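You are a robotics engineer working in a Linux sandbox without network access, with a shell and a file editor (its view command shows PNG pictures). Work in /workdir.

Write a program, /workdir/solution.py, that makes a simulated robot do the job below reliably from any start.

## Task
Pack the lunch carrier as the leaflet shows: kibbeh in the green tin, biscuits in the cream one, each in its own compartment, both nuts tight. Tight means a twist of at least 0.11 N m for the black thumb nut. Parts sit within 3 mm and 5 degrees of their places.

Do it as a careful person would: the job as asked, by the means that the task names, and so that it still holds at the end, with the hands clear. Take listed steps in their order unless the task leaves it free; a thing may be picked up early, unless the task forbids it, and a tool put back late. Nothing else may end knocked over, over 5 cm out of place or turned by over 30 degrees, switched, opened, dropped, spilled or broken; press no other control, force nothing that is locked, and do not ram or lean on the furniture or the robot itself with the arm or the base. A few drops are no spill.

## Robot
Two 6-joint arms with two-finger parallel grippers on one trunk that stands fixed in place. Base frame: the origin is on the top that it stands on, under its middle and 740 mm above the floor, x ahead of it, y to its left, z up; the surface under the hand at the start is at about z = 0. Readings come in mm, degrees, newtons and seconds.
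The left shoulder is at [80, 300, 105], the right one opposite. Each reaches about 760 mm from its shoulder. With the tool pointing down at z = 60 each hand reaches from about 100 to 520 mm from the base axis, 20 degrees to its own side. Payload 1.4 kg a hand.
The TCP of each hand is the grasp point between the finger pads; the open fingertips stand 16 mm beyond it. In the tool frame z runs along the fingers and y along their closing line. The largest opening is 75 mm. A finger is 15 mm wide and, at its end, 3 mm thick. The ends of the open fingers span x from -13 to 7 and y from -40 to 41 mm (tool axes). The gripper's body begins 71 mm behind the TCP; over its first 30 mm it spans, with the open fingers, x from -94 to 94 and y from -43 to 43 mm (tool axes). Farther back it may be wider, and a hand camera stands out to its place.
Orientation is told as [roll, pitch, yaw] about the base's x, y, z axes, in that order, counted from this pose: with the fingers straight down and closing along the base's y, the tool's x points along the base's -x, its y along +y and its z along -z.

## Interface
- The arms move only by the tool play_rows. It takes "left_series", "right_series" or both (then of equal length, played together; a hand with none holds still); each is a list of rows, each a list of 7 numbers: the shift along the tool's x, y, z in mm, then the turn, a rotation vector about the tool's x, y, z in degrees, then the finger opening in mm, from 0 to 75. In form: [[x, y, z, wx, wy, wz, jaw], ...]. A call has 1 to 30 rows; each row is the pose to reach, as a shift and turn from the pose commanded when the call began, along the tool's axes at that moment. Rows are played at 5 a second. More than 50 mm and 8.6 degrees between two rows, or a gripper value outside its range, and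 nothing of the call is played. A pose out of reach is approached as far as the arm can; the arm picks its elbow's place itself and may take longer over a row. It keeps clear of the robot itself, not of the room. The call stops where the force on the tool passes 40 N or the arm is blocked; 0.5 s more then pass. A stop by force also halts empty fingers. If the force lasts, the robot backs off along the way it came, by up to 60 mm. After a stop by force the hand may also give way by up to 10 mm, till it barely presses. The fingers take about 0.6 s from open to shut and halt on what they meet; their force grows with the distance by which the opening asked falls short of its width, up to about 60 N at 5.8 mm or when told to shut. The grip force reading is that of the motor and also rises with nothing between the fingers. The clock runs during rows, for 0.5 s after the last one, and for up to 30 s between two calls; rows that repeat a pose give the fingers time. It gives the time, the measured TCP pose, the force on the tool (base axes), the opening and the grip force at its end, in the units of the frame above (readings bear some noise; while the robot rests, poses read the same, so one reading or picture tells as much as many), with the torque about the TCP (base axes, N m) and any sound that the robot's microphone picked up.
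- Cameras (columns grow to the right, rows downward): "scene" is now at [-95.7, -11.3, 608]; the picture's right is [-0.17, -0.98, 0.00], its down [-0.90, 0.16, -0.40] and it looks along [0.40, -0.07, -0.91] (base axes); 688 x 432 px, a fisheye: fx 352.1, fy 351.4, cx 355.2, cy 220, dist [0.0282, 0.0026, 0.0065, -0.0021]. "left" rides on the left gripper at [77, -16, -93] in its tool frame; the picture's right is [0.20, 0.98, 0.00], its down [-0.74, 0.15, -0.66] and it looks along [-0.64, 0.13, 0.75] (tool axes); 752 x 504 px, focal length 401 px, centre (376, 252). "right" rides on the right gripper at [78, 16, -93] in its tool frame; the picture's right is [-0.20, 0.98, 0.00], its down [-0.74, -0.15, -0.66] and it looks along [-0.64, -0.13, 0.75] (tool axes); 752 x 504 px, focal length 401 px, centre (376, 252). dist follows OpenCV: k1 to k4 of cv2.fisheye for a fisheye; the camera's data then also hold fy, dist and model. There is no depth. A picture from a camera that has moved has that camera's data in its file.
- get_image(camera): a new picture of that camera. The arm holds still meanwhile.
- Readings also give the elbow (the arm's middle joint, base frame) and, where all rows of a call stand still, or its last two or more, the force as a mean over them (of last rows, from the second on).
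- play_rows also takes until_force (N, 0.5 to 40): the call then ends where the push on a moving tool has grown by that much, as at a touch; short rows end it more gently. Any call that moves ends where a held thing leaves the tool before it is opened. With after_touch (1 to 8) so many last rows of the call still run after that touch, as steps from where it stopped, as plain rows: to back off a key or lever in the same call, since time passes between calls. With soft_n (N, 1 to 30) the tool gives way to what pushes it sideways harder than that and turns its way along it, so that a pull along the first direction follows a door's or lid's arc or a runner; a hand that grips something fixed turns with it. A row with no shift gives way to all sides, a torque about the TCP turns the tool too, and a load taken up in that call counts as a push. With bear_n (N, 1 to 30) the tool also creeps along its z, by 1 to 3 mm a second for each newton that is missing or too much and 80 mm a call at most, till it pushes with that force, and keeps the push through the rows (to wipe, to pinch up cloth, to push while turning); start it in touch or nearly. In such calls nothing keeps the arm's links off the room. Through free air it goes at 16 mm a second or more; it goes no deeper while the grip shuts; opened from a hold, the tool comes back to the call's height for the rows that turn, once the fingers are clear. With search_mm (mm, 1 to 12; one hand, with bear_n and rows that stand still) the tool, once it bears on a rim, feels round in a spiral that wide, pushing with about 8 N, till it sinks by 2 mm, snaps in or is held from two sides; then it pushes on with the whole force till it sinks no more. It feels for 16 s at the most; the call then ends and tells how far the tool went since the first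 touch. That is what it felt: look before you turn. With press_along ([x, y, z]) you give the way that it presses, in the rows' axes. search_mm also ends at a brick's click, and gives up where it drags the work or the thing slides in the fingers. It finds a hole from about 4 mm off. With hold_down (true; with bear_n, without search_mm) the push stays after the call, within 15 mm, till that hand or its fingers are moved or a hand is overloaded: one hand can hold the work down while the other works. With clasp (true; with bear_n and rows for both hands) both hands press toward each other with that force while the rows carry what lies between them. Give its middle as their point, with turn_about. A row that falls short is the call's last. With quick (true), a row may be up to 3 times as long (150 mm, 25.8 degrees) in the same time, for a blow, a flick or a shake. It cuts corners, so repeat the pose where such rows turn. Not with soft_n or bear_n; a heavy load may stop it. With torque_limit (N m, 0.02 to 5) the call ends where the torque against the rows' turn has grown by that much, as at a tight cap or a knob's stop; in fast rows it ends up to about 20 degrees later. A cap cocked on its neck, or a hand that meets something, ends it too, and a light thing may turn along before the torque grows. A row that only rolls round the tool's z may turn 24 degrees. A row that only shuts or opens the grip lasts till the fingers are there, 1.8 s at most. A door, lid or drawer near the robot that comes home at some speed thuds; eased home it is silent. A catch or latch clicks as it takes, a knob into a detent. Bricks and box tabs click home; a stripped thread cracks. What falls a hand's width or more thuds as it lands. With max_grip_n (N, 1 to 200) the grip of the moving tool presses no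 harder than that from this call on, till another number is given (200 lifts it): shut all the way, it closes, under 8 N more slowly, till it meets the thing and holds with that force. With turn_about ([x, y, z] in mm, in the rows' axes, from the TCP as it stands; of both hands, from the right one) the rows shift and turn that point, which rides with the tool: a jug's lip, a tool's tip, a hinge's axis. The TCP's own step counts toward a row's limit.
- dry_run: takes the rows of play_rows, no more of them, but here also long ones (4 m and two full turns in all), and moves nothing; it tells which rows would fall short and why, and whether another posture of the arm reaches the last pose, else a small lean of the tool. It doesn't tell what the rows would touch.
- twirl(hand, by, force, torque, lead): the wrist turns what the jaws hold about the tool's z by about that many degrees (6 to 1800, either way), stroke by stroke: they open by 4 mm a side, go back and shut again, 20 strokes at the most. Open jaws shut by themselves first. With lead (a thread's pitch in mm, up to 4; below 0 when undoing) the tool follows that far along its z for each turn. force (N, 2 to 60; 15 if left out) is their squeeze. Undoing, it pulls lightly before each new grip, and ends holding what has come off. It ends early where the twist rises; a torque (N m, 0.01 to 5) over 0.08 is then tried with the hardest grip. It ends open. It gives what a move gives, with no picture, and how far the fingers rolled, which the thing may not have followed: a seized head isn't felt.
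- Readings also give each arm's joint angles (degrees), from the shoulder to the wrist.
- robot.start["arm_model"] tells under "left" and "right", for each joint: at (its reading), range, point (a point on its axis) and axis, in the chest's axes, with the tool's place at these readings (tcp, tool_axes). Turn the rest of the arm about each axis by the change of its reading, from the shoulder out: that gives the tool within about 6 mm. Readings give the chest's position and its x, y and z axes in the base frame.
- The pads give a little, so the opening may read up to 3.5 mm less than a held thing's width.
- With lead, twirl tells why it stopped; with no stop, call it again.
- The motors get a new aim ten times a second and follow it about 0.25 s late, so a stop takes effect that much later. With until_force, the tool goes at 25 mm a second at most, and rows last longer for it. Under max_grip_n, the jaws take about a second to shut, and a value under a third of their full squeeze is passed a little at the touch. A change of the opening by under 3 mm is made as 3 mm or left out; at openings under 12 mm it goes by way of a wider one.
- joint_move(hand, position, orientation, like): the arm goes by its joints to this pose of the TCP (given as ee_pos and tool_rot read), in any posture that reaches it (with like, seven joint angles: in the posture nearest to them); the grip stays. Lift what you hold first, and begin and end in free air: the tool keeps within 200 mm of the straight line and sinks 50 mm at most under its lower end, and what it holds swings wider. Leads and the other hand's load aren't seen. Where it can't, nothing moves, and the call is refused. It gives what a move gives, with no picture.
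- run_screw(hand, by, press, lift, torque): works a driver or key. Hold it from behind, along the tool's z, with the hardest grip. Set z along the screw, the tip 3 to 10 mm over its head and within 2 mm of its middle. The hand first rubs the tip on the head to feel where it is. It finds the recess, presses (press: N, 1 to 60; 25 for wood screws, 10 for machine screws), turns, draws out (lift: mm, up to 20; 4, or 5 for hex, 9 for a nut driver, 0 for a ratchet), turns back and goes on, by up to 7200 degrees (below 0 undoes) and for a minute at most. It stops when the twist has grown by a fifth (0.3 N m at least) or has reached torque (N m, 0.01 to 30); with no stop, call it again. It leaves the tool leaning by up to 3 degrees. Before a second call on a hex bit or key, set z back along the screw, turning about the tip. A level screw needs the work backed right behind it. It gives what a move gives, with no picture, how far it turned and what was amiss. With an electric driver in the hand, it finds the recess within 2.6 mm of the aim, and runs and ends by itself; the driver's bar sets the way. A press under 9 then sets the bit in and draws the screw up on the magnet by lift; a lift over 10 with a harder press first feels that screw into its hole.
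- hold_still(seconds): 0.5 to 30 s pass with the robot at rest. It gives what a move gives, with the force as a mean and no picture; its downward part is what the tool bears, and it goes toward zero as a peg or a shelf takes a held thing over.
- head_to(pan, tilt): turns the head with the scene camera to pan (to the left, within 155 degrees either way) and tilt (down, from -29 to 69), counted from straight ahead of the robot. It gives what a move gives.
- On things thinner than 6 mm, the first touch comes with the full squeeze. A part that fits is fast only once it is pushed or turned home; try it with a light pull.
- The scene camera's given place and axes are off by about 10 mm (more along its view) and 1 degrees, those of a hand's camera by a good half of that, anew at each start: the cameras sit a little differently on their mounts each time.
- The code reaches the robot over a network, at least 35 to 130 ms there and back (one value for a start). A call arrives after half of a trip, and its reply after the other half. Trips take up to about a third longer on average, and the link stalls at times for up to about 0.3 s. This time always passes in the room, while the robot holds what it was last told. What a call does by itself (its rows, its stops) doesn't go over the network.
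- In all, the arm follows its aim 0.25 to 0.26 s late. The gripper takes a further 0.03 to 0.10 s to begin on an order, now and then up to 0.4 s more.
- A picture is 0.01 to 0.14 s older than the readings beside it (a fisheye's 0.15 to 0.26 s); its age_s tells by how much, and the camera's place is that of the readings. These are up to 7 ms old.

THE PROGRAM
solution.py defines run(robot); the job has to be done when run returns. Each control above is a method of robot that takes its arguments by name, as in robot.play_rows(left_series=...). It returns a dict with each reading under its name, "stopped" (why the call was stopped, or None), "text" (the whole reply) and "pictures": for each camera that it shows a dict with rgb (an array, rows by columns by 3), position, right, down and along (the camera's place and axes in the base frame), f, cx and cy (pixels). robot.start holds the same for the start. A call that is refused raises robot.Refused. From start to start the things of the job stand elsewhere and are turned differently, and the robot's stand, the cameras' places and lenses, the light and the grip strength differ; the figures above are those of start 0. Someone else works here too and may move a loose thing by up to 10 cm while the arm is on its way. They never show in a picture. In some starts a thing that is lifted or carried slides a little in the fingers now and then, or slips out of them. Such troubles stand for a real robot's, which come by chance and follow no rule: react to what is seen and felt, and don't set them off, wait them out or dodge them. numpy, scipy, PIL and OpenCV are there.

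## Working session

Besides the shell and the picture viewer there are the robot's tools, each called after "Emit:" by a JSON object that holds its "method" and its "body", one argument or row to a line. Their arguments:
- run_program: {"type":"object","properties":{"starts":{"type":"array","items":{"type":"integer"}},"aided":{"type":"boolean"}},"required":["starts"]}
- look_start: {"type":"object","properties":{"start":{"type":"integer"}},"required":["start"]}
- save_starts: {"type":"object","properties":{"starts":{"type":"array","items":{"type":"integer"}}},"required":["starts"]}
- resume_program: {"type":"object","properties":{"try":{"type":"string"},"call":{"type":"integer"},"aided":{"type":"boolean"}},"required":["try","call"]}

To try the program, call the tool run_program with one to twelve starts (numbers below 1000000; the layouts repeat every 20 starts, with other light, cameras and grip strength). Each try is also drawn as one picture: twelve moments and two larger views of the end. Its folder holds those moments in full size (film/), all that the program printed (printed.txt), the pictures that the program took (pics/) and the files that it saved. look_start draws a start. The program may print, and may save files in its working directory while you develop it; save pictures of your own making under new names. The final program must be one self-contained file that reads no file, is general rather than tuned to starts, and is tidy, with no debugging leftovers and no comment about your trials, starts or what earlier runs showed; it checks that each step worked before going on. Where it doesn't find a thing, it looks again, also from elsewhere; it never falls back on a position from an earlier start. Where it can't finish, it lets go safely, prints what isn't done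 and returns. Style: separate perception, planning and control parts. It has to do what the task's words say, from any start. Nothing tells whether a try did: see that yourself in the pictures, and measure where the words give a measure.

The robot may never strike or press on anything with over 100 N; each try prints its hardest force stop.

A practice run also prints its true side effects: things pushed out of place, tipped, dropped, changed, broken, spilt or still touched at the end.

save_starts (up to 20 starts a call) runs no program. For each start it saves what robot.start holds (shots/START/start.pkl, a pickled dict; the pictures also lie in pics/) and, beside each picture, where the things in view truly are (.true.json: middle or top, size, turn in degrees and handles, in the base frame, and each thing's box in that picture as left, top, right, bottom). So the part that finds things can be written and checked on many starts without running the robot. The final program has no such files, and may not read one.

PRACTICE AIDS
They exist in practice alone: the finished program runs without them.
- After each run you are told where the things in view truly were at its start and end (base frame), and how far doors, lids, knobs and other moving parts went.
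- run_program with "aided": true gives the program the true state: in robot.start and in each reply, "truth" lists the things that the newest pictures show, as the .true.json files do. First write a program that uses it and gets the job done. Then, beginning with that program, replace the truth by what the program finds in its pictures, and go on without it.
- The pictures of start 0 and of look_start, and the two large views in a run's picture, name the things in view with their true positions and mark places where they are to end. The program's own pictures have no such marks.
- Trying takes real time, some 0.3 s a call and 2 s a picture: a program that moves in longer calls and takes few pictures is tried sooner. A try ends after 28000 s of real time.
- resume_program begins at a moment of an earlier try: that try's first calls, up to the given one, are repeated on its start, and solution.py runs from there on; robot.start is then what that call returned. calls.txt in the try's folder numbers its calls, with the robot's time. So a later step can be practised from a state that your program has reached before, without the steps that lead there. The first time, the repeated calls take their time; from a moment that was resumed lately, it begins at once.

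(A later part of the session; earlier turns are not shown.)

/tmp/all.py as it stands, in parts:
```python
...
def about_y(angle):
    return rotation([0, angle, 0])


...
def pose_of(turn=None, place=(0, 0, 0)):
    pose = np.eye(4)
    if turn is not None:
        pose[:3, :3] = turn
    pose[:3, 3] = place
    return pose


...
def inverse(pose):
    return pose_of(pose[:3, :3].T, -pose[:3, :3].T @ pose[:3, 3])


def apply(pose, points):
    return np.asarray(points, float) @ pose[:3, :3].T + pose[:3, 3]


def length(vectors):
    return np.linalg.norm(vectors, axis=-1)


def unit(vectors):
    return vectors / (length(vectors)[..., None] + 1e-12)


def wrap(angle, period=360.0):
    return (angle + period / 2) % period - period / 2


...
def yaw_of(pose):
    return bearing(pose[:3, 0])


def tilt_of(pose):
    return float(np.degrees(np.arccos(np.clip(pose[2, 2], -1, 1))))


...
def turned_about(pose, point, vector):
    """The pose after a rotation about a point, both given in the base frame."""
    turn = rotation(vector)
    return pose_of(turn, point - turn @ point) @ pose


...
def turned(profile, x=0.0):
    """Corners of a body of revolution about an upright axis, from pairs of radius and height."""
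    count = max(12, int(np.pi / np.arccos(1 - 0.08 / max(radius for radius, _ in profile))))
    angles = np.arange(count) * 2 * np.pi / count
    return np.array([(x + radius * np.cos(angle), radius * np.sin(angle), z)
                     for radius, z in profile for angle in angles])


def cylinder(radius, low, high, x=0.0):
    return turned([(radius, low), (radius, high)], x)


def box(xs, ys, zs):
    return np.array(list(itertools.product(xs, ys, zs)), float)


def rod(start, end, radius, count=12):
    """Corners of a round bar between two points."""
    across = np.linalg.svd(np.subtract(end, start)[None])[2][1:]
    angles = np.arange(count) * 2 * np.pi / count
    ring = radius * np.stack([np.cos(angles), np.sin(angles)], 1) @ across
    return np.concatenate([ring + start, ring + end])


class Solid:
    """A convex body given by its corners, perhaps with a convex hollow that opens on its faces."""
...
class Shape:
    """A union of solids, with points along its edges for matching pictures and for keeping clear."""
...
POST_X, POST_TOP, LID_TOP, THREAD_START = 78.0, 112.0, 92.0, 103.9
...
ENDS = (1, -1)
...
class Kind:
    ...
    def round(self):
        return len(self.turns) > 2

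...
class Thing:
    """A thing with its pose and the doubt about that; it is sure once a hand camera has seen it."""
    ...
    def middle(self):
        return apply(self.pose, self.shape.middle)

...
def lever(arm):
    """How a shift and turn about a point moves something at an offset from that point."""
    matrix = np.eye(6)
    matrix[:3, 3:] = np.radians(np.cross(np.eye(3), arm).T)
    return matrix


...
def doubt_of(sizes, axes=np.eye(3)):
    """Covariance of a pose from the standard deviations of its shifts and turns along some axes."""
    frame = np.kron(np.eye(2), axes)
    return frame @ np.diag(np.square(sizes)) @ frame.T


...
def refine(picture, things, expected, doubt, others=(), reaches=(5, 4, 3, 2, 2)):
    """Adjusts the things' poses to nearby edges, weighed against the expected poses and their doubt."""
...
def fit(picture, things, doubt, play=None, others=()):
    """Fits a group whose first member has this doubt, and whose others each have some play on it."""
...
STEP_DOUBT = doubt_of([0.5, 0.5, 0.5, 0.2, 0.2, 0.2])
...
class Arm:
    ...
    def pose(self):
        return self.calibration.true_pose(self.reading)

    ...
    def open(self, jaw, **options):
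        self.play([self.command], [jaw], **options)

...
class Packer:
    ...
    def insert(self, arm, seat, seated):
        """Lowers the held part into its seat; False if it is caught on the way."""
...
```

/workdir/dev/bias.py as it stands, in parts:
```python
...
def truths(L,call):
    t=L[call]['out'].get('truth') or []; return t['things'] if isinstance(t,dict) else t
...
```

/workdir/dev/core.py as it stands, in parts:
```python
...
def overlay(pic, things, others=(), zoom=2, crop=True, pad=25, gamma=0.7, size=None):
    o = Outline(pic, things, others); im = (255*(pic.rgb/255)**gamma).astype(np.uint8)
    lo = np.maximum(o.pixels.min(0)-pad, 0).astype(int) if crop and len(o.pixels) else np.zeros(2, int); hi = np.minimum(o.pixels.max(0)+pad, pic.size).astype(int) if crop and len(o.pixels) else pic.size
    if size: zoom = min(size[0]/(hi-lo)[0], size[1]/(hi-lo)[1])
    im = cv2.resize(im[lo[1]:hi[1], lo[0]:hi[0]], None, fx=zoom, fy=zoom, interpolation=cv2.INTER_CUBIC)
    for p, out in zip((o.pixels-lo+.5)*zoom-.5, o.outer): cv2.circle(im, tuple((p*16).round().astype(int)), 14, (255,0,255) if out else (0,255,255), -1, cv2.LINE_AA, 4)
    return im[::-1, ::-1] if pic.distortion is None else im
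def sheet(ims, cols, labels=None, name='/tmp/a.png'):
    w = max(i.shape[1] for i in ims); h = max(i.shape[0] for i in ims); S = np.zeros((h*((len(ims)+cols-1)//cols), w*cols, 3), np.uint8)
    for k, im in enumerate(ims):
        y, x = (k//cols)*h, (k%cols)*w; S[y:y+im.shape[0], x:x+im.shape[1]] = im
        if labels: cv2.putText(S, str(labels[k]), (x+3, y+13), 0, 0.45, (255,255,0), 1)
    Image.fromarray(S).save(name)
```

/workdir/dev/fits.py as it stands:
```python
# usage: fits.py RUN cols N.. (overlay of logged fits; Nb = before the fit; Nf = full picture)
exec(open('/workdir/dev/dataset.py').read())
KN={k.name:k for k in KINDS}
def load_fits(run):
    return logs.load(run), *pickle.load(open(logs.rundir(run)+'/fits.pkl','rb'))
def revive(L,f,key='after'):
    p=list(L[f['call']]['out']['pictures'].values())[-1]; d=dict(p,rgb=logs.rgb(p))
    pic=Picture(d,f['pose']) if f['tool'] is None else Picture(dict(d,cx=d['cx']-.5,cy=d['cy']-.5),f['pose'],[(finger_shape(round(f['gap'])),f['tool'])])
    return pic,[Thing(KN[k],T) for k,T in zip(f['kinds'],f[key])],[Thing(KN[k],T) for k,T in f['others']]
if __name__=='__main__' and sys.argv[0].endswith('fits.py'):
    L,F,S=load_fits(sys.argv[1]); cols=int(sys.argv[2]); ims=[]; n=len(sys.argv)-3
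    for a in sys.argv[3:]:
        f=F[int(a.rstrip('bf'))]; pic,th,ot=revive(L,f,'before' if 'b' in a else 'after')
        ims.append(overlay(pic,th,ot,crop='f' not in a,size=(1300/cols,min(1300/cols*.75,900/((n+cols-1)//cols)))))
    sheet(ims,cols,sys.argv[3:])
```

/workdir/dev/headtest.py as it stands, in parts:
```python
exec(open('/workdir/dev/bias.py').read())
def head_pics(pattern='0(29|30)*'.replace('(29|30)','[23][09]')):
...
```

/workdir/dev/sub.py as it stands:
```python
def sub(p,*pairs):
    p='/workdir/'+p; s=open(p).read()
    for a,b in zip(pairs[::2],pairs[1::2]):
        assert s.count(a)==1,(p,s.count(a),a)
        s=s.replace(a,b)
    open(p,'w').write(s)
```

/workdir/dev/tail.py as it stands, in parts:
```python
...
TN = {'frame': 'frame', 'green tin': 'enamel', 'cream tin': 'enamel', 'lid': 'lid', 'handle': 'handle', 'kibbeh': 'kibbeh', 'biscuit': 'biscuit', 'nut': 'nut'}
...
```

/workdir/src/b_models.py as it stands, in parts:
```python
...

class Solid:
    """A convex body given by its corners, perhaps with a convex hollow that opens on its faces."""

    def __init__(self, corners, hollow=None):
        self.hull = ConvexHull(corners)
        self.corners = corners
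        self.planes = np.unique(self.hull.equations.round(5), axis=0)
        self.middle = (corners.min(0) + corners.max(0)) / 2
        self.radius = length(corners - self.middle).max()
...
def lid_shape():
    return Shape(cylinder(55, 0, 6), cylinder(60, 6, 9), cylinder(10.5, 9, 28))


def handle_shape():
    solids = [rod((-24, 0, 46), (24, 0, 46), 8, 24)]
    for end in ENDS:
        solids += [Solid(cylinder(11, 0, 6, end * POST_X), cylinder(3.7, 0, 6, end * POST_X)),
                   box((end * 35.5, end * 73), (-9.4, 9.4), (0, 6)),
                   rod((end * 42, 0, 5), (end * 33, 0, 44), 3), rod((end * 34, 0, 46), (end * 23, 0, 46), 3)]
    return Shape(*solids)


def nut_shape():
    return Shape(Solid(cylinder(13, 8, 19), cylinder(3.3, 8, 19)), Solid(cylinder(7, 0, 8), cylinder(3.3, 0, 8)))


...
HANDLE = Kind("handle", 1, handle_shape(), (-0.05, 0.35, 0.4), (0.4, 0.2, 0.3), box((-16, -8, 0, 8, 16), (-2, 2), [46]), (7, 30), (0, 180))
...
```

View /tmp/a.png

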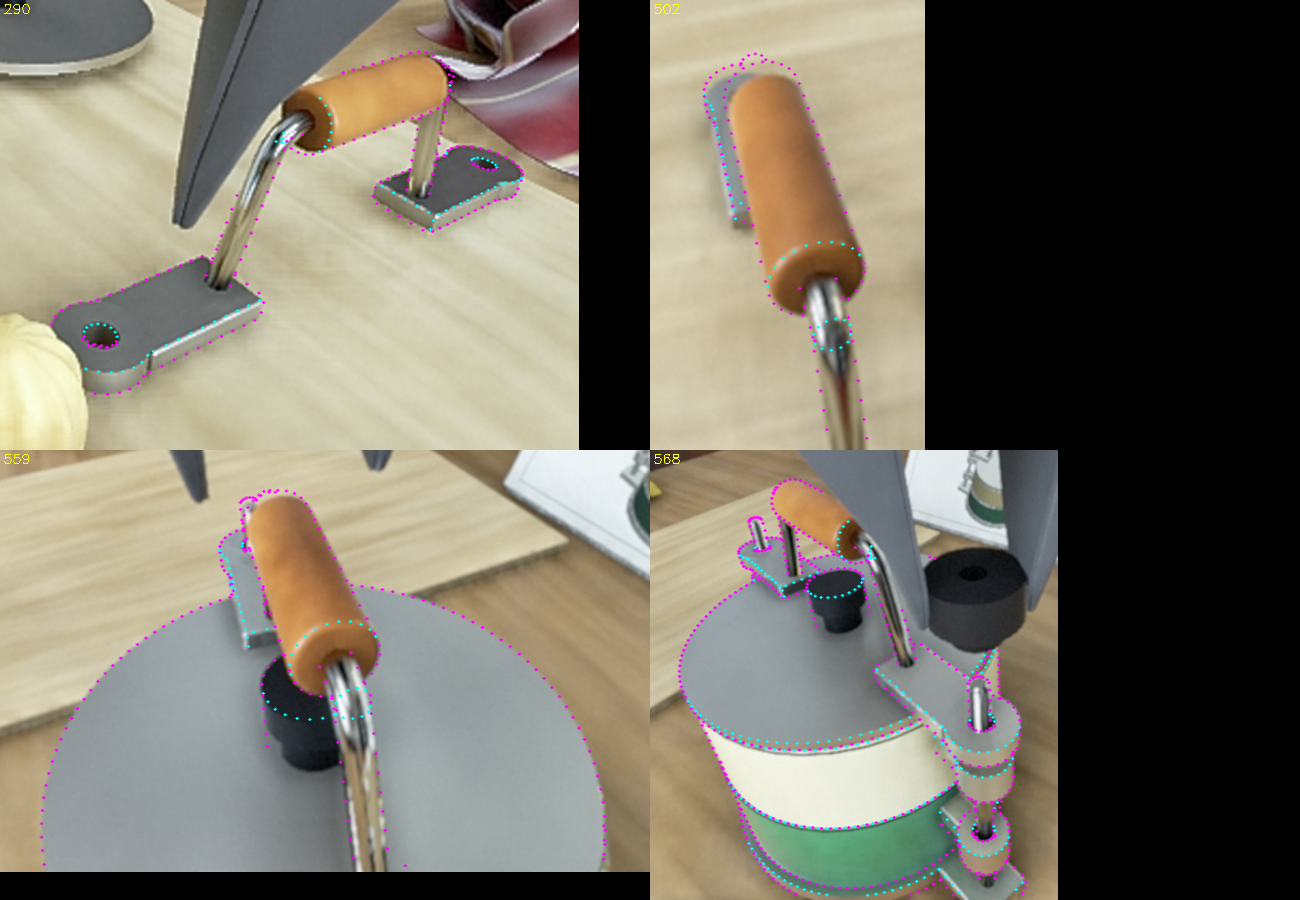

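```bash
cd /workdir; cat > dev/tune.py <<'E'
exec(open('/workdir/dev/bias.py').read())
def handle(p):
    h=p['hl']; r=p['rg']; c=p['c']
    prof=[(r-c,-h),(r-.3*c,-h+.3*c),(r,-h+c),(r,h-c),(r-.3*c,h-.3*c),(r-c,h)]
    solids=[apply(pose_of(about_y(90),(0,0,p['hz'])),turned(prof))]
    for end in ENDS:
        path=[(end*p['x0'],0,5),(end*p['x1'],0,p['hz']-p['b']),(end*(p['x1']-.45*p['b']),0,p['hz']-.3*p['b']),(end*(p['x1']-1.1*p['b']),0,p['hz']),(end*(h-1),0,p['hz'])]
        solids+=[Solid(cylinder(p['re'],0,p['t'],end*POST_X),cylinder(p['rh'],0,p['t'],end*POST_X)),box((end*p['xi'],end*73),(-p['w'],p['w']),(0,p['t']))]+[rod(a,b,p['rw']) for a,b in zip(path,path[1:])]
    return Shape(*solids)
def lid(p): return Shape(cylinder(55,0,6),cylinder(p['R'],6,p['t']),cylinder(p['rs'],p['t'],p['zk']),cylinder(p['rk'],p['zk'],p['top']))
def nut(p): return Shape(Solid(cylinder(p['R'],p['z'],p['top']),cylinder(p['rh'],p['z'],p['top'])),Solid(cylinder(p['rc'],0,p['z']),cylinder(p['rh'],0,p['z'])))
M=dict(handle=(handle,dict(hl=22.5,rg=7.8,c=1.5,hz=46,x0=42,x1=35,b=6,re=11,t=6,rh=3.7,xi=35.5,w=9.4,rw=2.6),dict(hl=.6,rg=.15,c=.5,hz=.5,x0=.6,x1=.7,b=1,re=.2,t=.25,rh=.15,xi=.4,w=.2,rw=.15)),
       lid=(lid,dict(R=60,t=9,rs=7.5,zk=18,rk=10.5,top=28),dict(R=.2,t=.3,rs=.3,zk=.6,rk=.2,top=.4)),
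       nut=(nut,dict(R=13,z=8,top=19,rh=3.3,rc=7),dict(R=.1,z=.3,top=.25,rh=.2,rc=.25)))
name=sys.argv[1]; make,p,step=M[name]; V=[]
for run in sys.argv[2:]:
    L,F,S=load_fits(run); done={}; 
    for i,f in enumerate(F):
        if f['tool'] is None or name not in f['kinds']: continue
        j=f['kinds'].index(name); T=f['after'][j]; d=length(T[:3,3]-f['pose'][:3,3])
        c=[x for x in truths(L,f['call']) if TN[name] in x['name'] and length(x['centre']-Thing(KN[name],T).middle)<12]
        if f['match'][j]<.55 or d>290 or not c: continue
        key=tuple(np.round((inverse(T)@f['pose'])[:3,3]/25))
        if key in done: continue
        done[key]=1; pic,th,ot=revive(L,f); V.append((pic,T,[t for k,t in enumerate(th) if k!=j]+ot,f['who']))
V=V[:45]; print(len(V),[v[3][:8] for v in V])
def score(p,update=False):
    k=types.SimpleNamespace(shape=make(p)); out=[]
    for n,(pic,T,ot,who) in enumerate(V):
        t=Thing(k,T); r=refine(pic,[t],[T],doubt_of([4,4,4,1.5,1.5,1.5]),ot,reaches=(5,3,2) if update else (3,2)); out.append(r.overall)
        if update: V[n]=(pic,t.pose,ot,who)
    return np.mean(out)
for rnd in range(4):
    best=score(p,True); best=score(p)
    for key in p:
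        for sgn in (1,-1):
            moved=False
            while True:
                q=dict(p); q[key]=round(p[key]+sgn*step[key]/(1+(rnd>1)),2); s=score(q)
                if s>best+1e-4: best,p,moved=s,q,True
                else: break
            if moved: break
    print(round(best,3),p,flush=True)
k=types.SimpleNamespace(shape=make(p)); sheet([overlay(pic,[Thing(k,T)],ot,size=(430,330)) for pic,T,ot,w in V[::max(len(V)//9,1)][:9]],3,name=f'/tmp/{name}.png')
E
export OMP_NUM_THREADS=1; R="033_start2 033_start5 033_start8"; (timeout 570 python dev/tune.py handle $R > /tmp/o1 2>&1 &  (timeout 280 python dev/tune.py lid $R; timeout 280 python dev/tune.py nut $R) > /tmp/o2 2>&1; wait); cut -c1-260 /tmp/o1 /tmp/o2
```

```text
43 ['observe', 'fit_eith', 'follow', 'follow_h', 'follow_h', 'follow_h', 'follow_h', 'follow_h', 'follow_h', 'follow_h', 'measure', 'fit_eith', 'follow', 'follow_h', 'follow_h', 'follow_h', 'follow_h', 'fit_eith', 'measure', 'measure', 'measure', 'observe', 'f
0.68 {'hl': 23.7, 'rg': 8.1, 'c': 1.5, 'hz': 45.5, 'x0': 41.4, 'x1': 35, 'b': 8.0, 're': 11, 't': 6, 'rh': 3.85, 'xi': 36.3, 'w': 9.4, 'rw': 2.75}
0.701 {'hl': 23.1, 'rg': 7.95, 'c': 1.5, 'hz': 45.5, 'x0': 42.0, 'x1': 34.3, 'b': 8.0, 're': 11, 't': 5.75, 'rh': 3.7, 'xi': 36.3, 'w': 9.4, 'rw': 2.75}
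0.707 {'hl': 23.1, 'rg': 8.03, 'c': 1.5, 'hz': 45.5, 'x0': 41.7, 'x1': 34.3, 'b': 7.5, 're': 11, 't': 5.75, 'rh': 3.7, 'xi': 36.3, 'w': 9.4, 'rw': 2.75}
0.709 {'hl': 23.1, 'rg': 8.03, 'c': 1.5, 'hz': 45.5, 'x0': 41.7, 'x1': 34.3, 'b': 7.5, 're': 11, 't': 5.75, 'rh': 3.7, 'xi': 36.3, 'w': 9.4, 'rw': 2.75}
45 ['observe', 'fit_eith', 'follow', 'follow_h', 'fit_eith', 'follow', 'follow_h', 'measure', 'measure', 'measure', 'measure', 'measure', 'measure', 'measure', 'measure', 'measure', 'measure', 'measure', 'measure', 'measure', 'observe', 'observe', 'observe', '
0.858 {'R': 60.6, 't': 9.9, 'rs': 7.5, 'zk': 19.2, 'rk': 10.7, 'top': 28}
0.883 {'R': 60.4, 't': 9.9, 'rs': 7.5, 'zk': 19.8, 'rk': 10.7, 'top': 28}
0.89 {'R': 60.4, 't': 10.05, 'rs': 7.5, 'zk': 19.8, 'rk': 10.8, 'top': 28.2}
0.892 {'R': 60.6, 't': 10.05, 'rs': 7.5, 'zk': 19.8, 'rk': 10.8, 'top': 28.2}
32 ['fit_eith', 'fit_eith', 'follow', 'follow_h', 'measure', 'fit_eith', 'follow', 'follow_h', 'measure', 'fit_eith', 'fit_eith', 'follow', 'follow_h', 'measure', 'fit_eith', 'follow', 'follow_h', 'measure', 'measure', 'fit_eith', 'fit_eith', 'fit_eith', 'fit_
0.858 {'R': 13.1, 'z': 7.1, 'top': 19.5, 'rh': 3.3, 'rc': 7.5}
0.841 {'R': 13.0, 'z': 7.1, 'top': 19.5, 'rh': 3.3, 'rc': 7.5}
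0.84 {'R': 12.95, 'z': 7.1, 'top': 19.5, 'rh': 3.3, 'rc': 7.5}
0.841 {'R': 13.0, 'z': 7.1, 'top': 19.5, 'rh': 3.3, 'rc': 7.5}
```

View /tmp/handle.png

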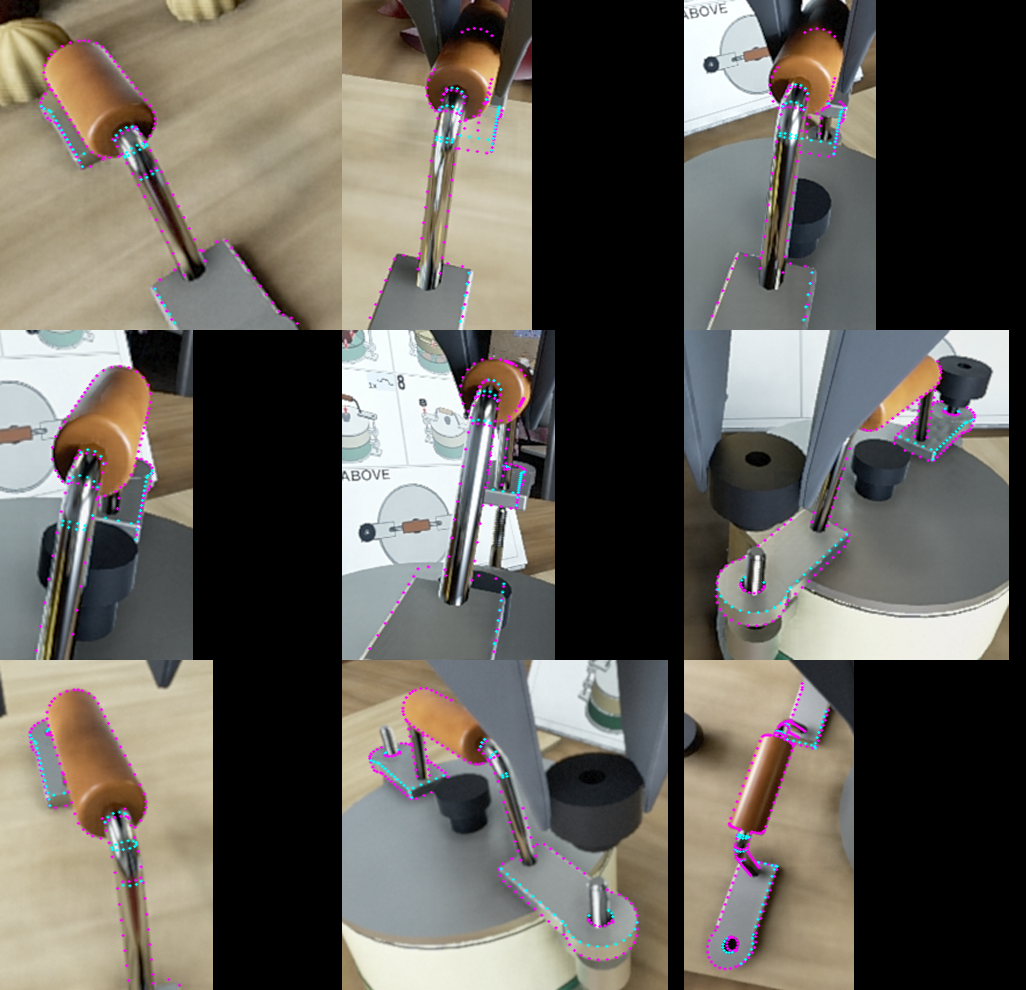

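```bash
cd /workdir; cat > /tmp/ed.py <<'E'
import sys; sys.path.insert(0,'/workdir/dev')
from sub import sub
sub('src/b_models.py',
'''class Solid:''','''def wire(path, radius):
    """Corners of each piece of a round wire that is bent along a path in the plane y = 0."""
    ways = unit(np.gradient(np.cumsum([np.zeros(3), *unit(np.diff(path, axis=0))], axis=0), axis=0))
    angles = np.arange(12)[:, None] * np.pi / 6
    rings = [point + radius * (np.cos(angles) * [0, 1, 0] + np.sin(angles) * np.cross(way, [0, 1, 0]))
             for point, way in zip(path, ways)]
    return [np.concatenate(pair) for pair in zip(rings, rings[1:])]


class Solid:''',
'''    return Shape(cylinder(55, 0, 6), cylinder(60, 6, 9), cylinder(10.5, 9, 28))''',
'''    return Shape(cylinder(55, 0, 6), cylinder(60.3, 6, 10), cylinder(7.5, 10, 20), cylinder(10.8, 20, 28))''',
'''    solids = [rod((-24, 0, 46), (24, 0, 46), 8, 24)]
''','''    grip = turned([(radius, end * half) for radius, half in ((6.5, 23), (7.55, 22.55), (8, 21.5)) for end in ENDS])
    solids = [apply(pose_of(about_y(90), (0, 0, 45.6)), grip)]
    leg = np.array([(41.8, 0, 5), (34.7, 0, 36.5), (33.3, 0, 40.3), (30.8, 0, 43.3), (27.4, 0, 45.1), (22, 0, 45.6)])
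''',
'''                   box((end * 35.5, end * 73), (-9.4, 9.4), (0, 6)),
                   rod((end * 42, 0, 5), (end * 33, 0, 44), 3), rod((end * 34, 0, 46), (end * 23, 0, 46), 3)]
''','''                   box((end * 36.2, end * 73), (-9.4, 9.4), (0, 6)), *wire(leg * [end, 1, 1], 2.75)]
''',
'''    return Shape(Solid(cylinder(13, 8, 19), cylinder(3.3, 8, 19)), Solid(cylinder(7, 0, 8), cylinder(3.3, 0, 8)))''',
'''    return Shape(Solid(cylinder(13, 7, 19.3), cylinder(3.3, 7, 19.3)), Solid(cylinder(7.5, 0, 7), cylinder(3.3, 0, 7)))''')
E
python /tmp/ed.py; cat > dev/handletest.py <<'E'
exec(open('/workdir/dev/bias.py').read())
ims=[]
for run in sys.argv[1:]:
    L,F,S=load_fits(run); seen=set(); n=0
    for i,f in enumerate(F):
        if f['who']!='measure' or not f['others'] or f['others'][0][0]!='handle': continue
        n+=1
        if n>7: break
        pic,th,ot=revive(L,f); r0=refine(pic,th[:1]+[],[th[0].pose],STEP_DOUBT*.01,th[1:]+ot)
        tr=truths(L,f['call']); H=[x for x in tr if 'handle' in x['name']][0]; Fr=[x for x in tr if 'frame' in x['name']][0]; lid=[x for x in tr if 'lid' in x['name']][0]
        off=th[-1].middle-lid['centre']; tool=f['tool']; T0=ot[0].pose; res=[]
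        for turn in (-6,-4,-2,0,2,4,6):
            t=Thing(HANDLE,turned_about(T0,apply(tool,[0,0,5]),turn*tool[:3,1])); arm=lever(t.pose[:3,3]-tool[:3,3])
            r=fit(pic,[t],arm@doubt_of([4,.7,4,1.5,3,1.5],tool[:3,:3])@arm.T); res.append((r.overall,t,r))
        res.sort(key=lambda x:-x[0]); m,t,r=res[0]; R=t.pose[:3,:3]
        print(run[-2:],f['call'],f'lean{180-tilt_of(tool):.0f} m{m:.2f}',(t.middle-H['centre']-off)@R,f"t{tilt_of(t.pose):.1f}/{H['tilt']} y{wrap(yaw_of(t.pose)-H['yaw']-yaw_of(th[0].pose)+Fr['yaw'],180):.1f} sd",np.sqrt(np.diag(R.T@r.doubt[:3,:3]@R)),[(round(float(a),2),round(float(((b.middle-H['centre']-off)@R)[0]),1)) for a,b,_ in res[1:4]])
        if n in(1,5): ims.append(overlay(pic,[t],size=(215,600)))
sheet(ims,6)
E
python dev/handletest.py 033_start2 033_start5 033_start8
```

```text
t2 785 lean24 m0.77 [ 0.67 -0.02  0.01] t0.9/1 y1.4 sd [0.27 0.1  0.19] [(0.76, 0.6), (0.75, 0.2), (0.7, -2.7)]
t2 790 lean25 m0.81 [ 0.74 -0.72 -0.06] t0.6/2 y0.5 sd [0.27 0.1  0.18] [(0.81, 0.8), (0.71, -1.6), (0.68, -4.3)]
t2 801 lean24 m0.75 [0.21 0.01 0.3 ] t2.3/1 y0.3 sd [0.29 0.09 0.2 ] [(0.73, -0.8), (0.73, -3.2), (0.73, -0.3)]
t2 805 lean25 m0.76 [ 0.59 -0.43 -0.09] t1.3/1 y0.6 sd [0.26 0.09 0.17] [(0.76, -0.4), (0.74, 0.4), (0.72, -0.6)]
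t2 817 lean25 m0.78 [ 0.24 -0.6  -0.68] t2.5/1 y0.7 sd [0.25 0.09 0.16] [(0.77, 0.3), (0.72, -0.6), (0.69, -0.7)]
t2 821 lean27 m0.78 [ 0.66 -0.24 -0.21] t0.7/1 y0.4 sd [0.25 0.09 0.16] [(0.74, -0.9), (0.71, 0.3), (0.69, -0.2)]
t2 832 lean27 m0.77 [ 0.55 -0.84 -0.54] t2.7/1 y0.3 sd [0.25 0.08 0.15] [(0.76, 0.5), (0.71, -0.9), (0.64, -6.0)]
t5 800 lean24 m0.68 [-0.2  -0.53 -0.06] t0.6/1 y-0.9 sd [0.21 0.07 0.14] [(0.68, -0.2), (0.63, 1.4), (0.59, -2.8)]
t5 804 lean25 m0.68 [-0.69 -0.5  -0.73] t0.3/0 y-0.0 sd [0.19 0.07 0.13] [(0.68, -0.4), (0.61, -2.3), (0.6, -0.8)]
t5 811 lean25 m0.69 [ 0.65 -0.66 -0.36] t0.5/1 y-0.0 sd [0.19 0.07 0.13] [(0.69, 0.7), (0.62, 0.6), (0.59, -1.0)]
t5 817 lean25 m0.68 [ 0.36 -0.81  0.12] t0.9/1 y-0.7 sd [0.18 0.06 0.13] [(0.67, 0.2), (0.6, -0.5), (0.57, -2.2)]
t5 827 lean25 m0.68 [-0.14 -0.01 -0.32] t0.8/1 y0.3 sd [0.21 0.07 0.17] [(0.67, -0.1), (0.67, -0.1), (0.6, -1.7)]
t8 864 lean43 m0.69 [-2.05  0.33  0.15] t0.2/1 y1.2 sd [0.27 0.06 0.12] [(0.69, -2.0), (0.63, -2.0), (0.57, 0.9)]
t8 868 lean44 m0.68 [ 0.03  1.2  -0.23] t1.3/1 y1.0 sd [0.26 0.07 0.12] [(0.68, -1.4), (0.67, 0.3), (0.6, -2.9)]
t8 879 lean43 m0.69 [-1.14  0.2   0.61] t2.8/3 y1.0 sd [0.27 0.06 0.1 ] [(0.69, -1.1), (0.62, -2.4), (0.58, 4.2)]
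t8 883 lean45 m0.69 [-3.52 -0.12  1.16] t0.9/1 y1.4 sd [0.27 0.06 0.11] [(0.68, -1.3), (0.58, -0.2), (0.58, -1.2)]
t8 889 lean46 m0.68 [-0.81  0.55 -0.31] t1.8/1 y1.2 sd [0.26 0.06 0.1 ] [(0.65, -0.9), (0.63, -1.5), (0.62, -1.6)]
t8 900 lean47 m0.68 [-1.89  0.19  0.06] t1.1/2 y1.0 sd [0.25 0.06 0.1 ] [(0.66, -1.8), (0.6, -1.5), (0.59, -2.1)]
```

View /tmp/a.png

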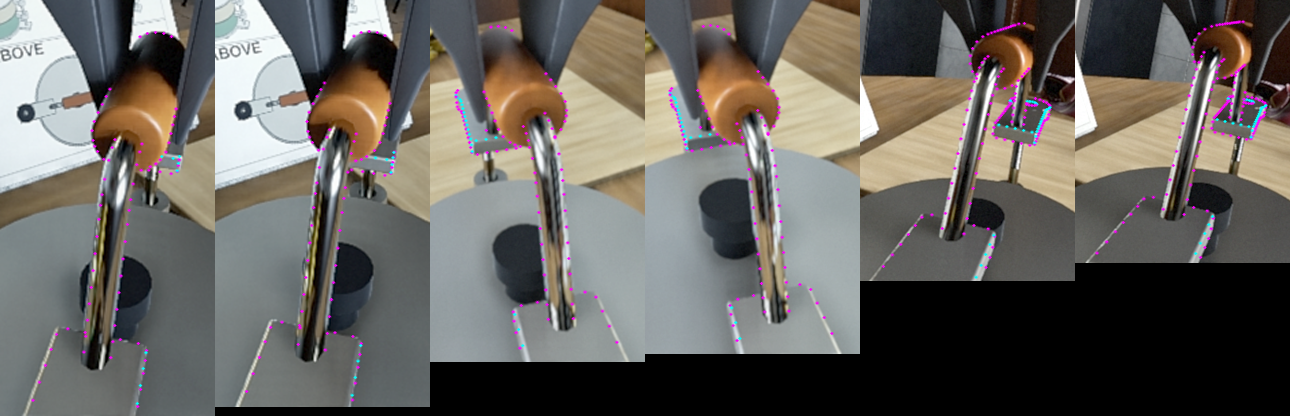

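```bash
cd /workdir; cat > dev/matchstats.py <<'E'
exec(open('/workdir/dev/bias.py').read())
res={}
for run in [os.path.basename(d) for a in sys.argv[1:] for d in sorted(glob.glob(f'/workdir/runs/{a}*'))]:
    L,F,S=load_fits(run); best={}
    for i,f in enumerate(F):
        if f['tool'] is None or f['who']=='observe': continue
        k=f['kinds'][0]; t=Thing(KN[k],f['after'][0]); m=f['match']@f['evidence']/max(f['evidence'].sum(),1e-6)
        c=[length(x['centre']-t.middle) for x in truths(L,f['call']) if TN[k] in x['name']]
        if (not c and k=='frame') or length(t.middle-f['pose'][:3,3])>260: continue
        key=(k,'held' if f['who']=='follow_held' else f['who'][:7] if f['who']=='measure' else 'loose',f['call'],tuple((Thing(KN[k],f['before'][0]).middle[:2]/25).round()))
        if key not in best or m>best[key][0]: best[key]=(m,min(c,default=99))
    for key,v in best.items(): res.setdefault(key[:2],[]).append(v)
for k,v in sorted(res.items()):
    v=np.array(v); g=v[v[:,1]<8,0]; b=v[v[:,1]>=8,0]
    print(*k,len(g),np.percentile(g,[0,5,50]) if len(g) else '','| wrong',len(b),np.sort(b)[::-1][:6])
E
python dev/matchstats.py 033
```

```text
biscuit held 143 [0.43 0.49 0.62] | wrong 6 [0.66 0.58 0.56 0.53 0.53 0.23]
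biscuit loose 69 [0.56 0.58 0.67] | wrong 106 [0.69 0.62 0.58 0.3  0.29 0.29]
cream tin held 24 [0.73 0.73 0.77] | wrong 0 []
cream tin loose 12 [0.77 0.78 0.82] | wrong 15 [0.35 0.28 0.28 0.27 0.25 0.23]
frame measure 357 [0.51 0.63 0.75] | wrong 0 []
green tin held 24 [0.76 0.76 0.81] | wrong 0 []
green tin loose 12 [0.68 0.73 0.81] | wrong 0 []
handle held 70 [0.4  0.44 0.63] | wrong 42 [0.71 0.71 0.7  0.7  0.7  0.69]
handle loose 10 [0.58 0.61 0.72] | wrong 91 [0.72 0.69 0.52 0.48 0.42 0.42]
kibbeh held 88 [0.74 0.77 0.92] | wrong 2 [0.94 0.94]
kibbeh loose 58 [0.61 0.87 0.96] | wrong 8 [0.61 0.56 0.52 0.52 0.44 0.22]
lid held 14 [0.26 0.49 0.64] | wrong 1 [0.32]
lid loose 9 [0.7 0.7 0.8] | wrong 7 [0.47 0.32 0.31 0.31 0.3  0.23]
nut held 51 [0.66 0.67 0.74] | wrong 3 [0.74 0.73 0.51]
nut loose 11 [0.69 0.71 0.77] | wrong 13 [0.76 0.74 0.73 0.71 0.7  0.65]
```

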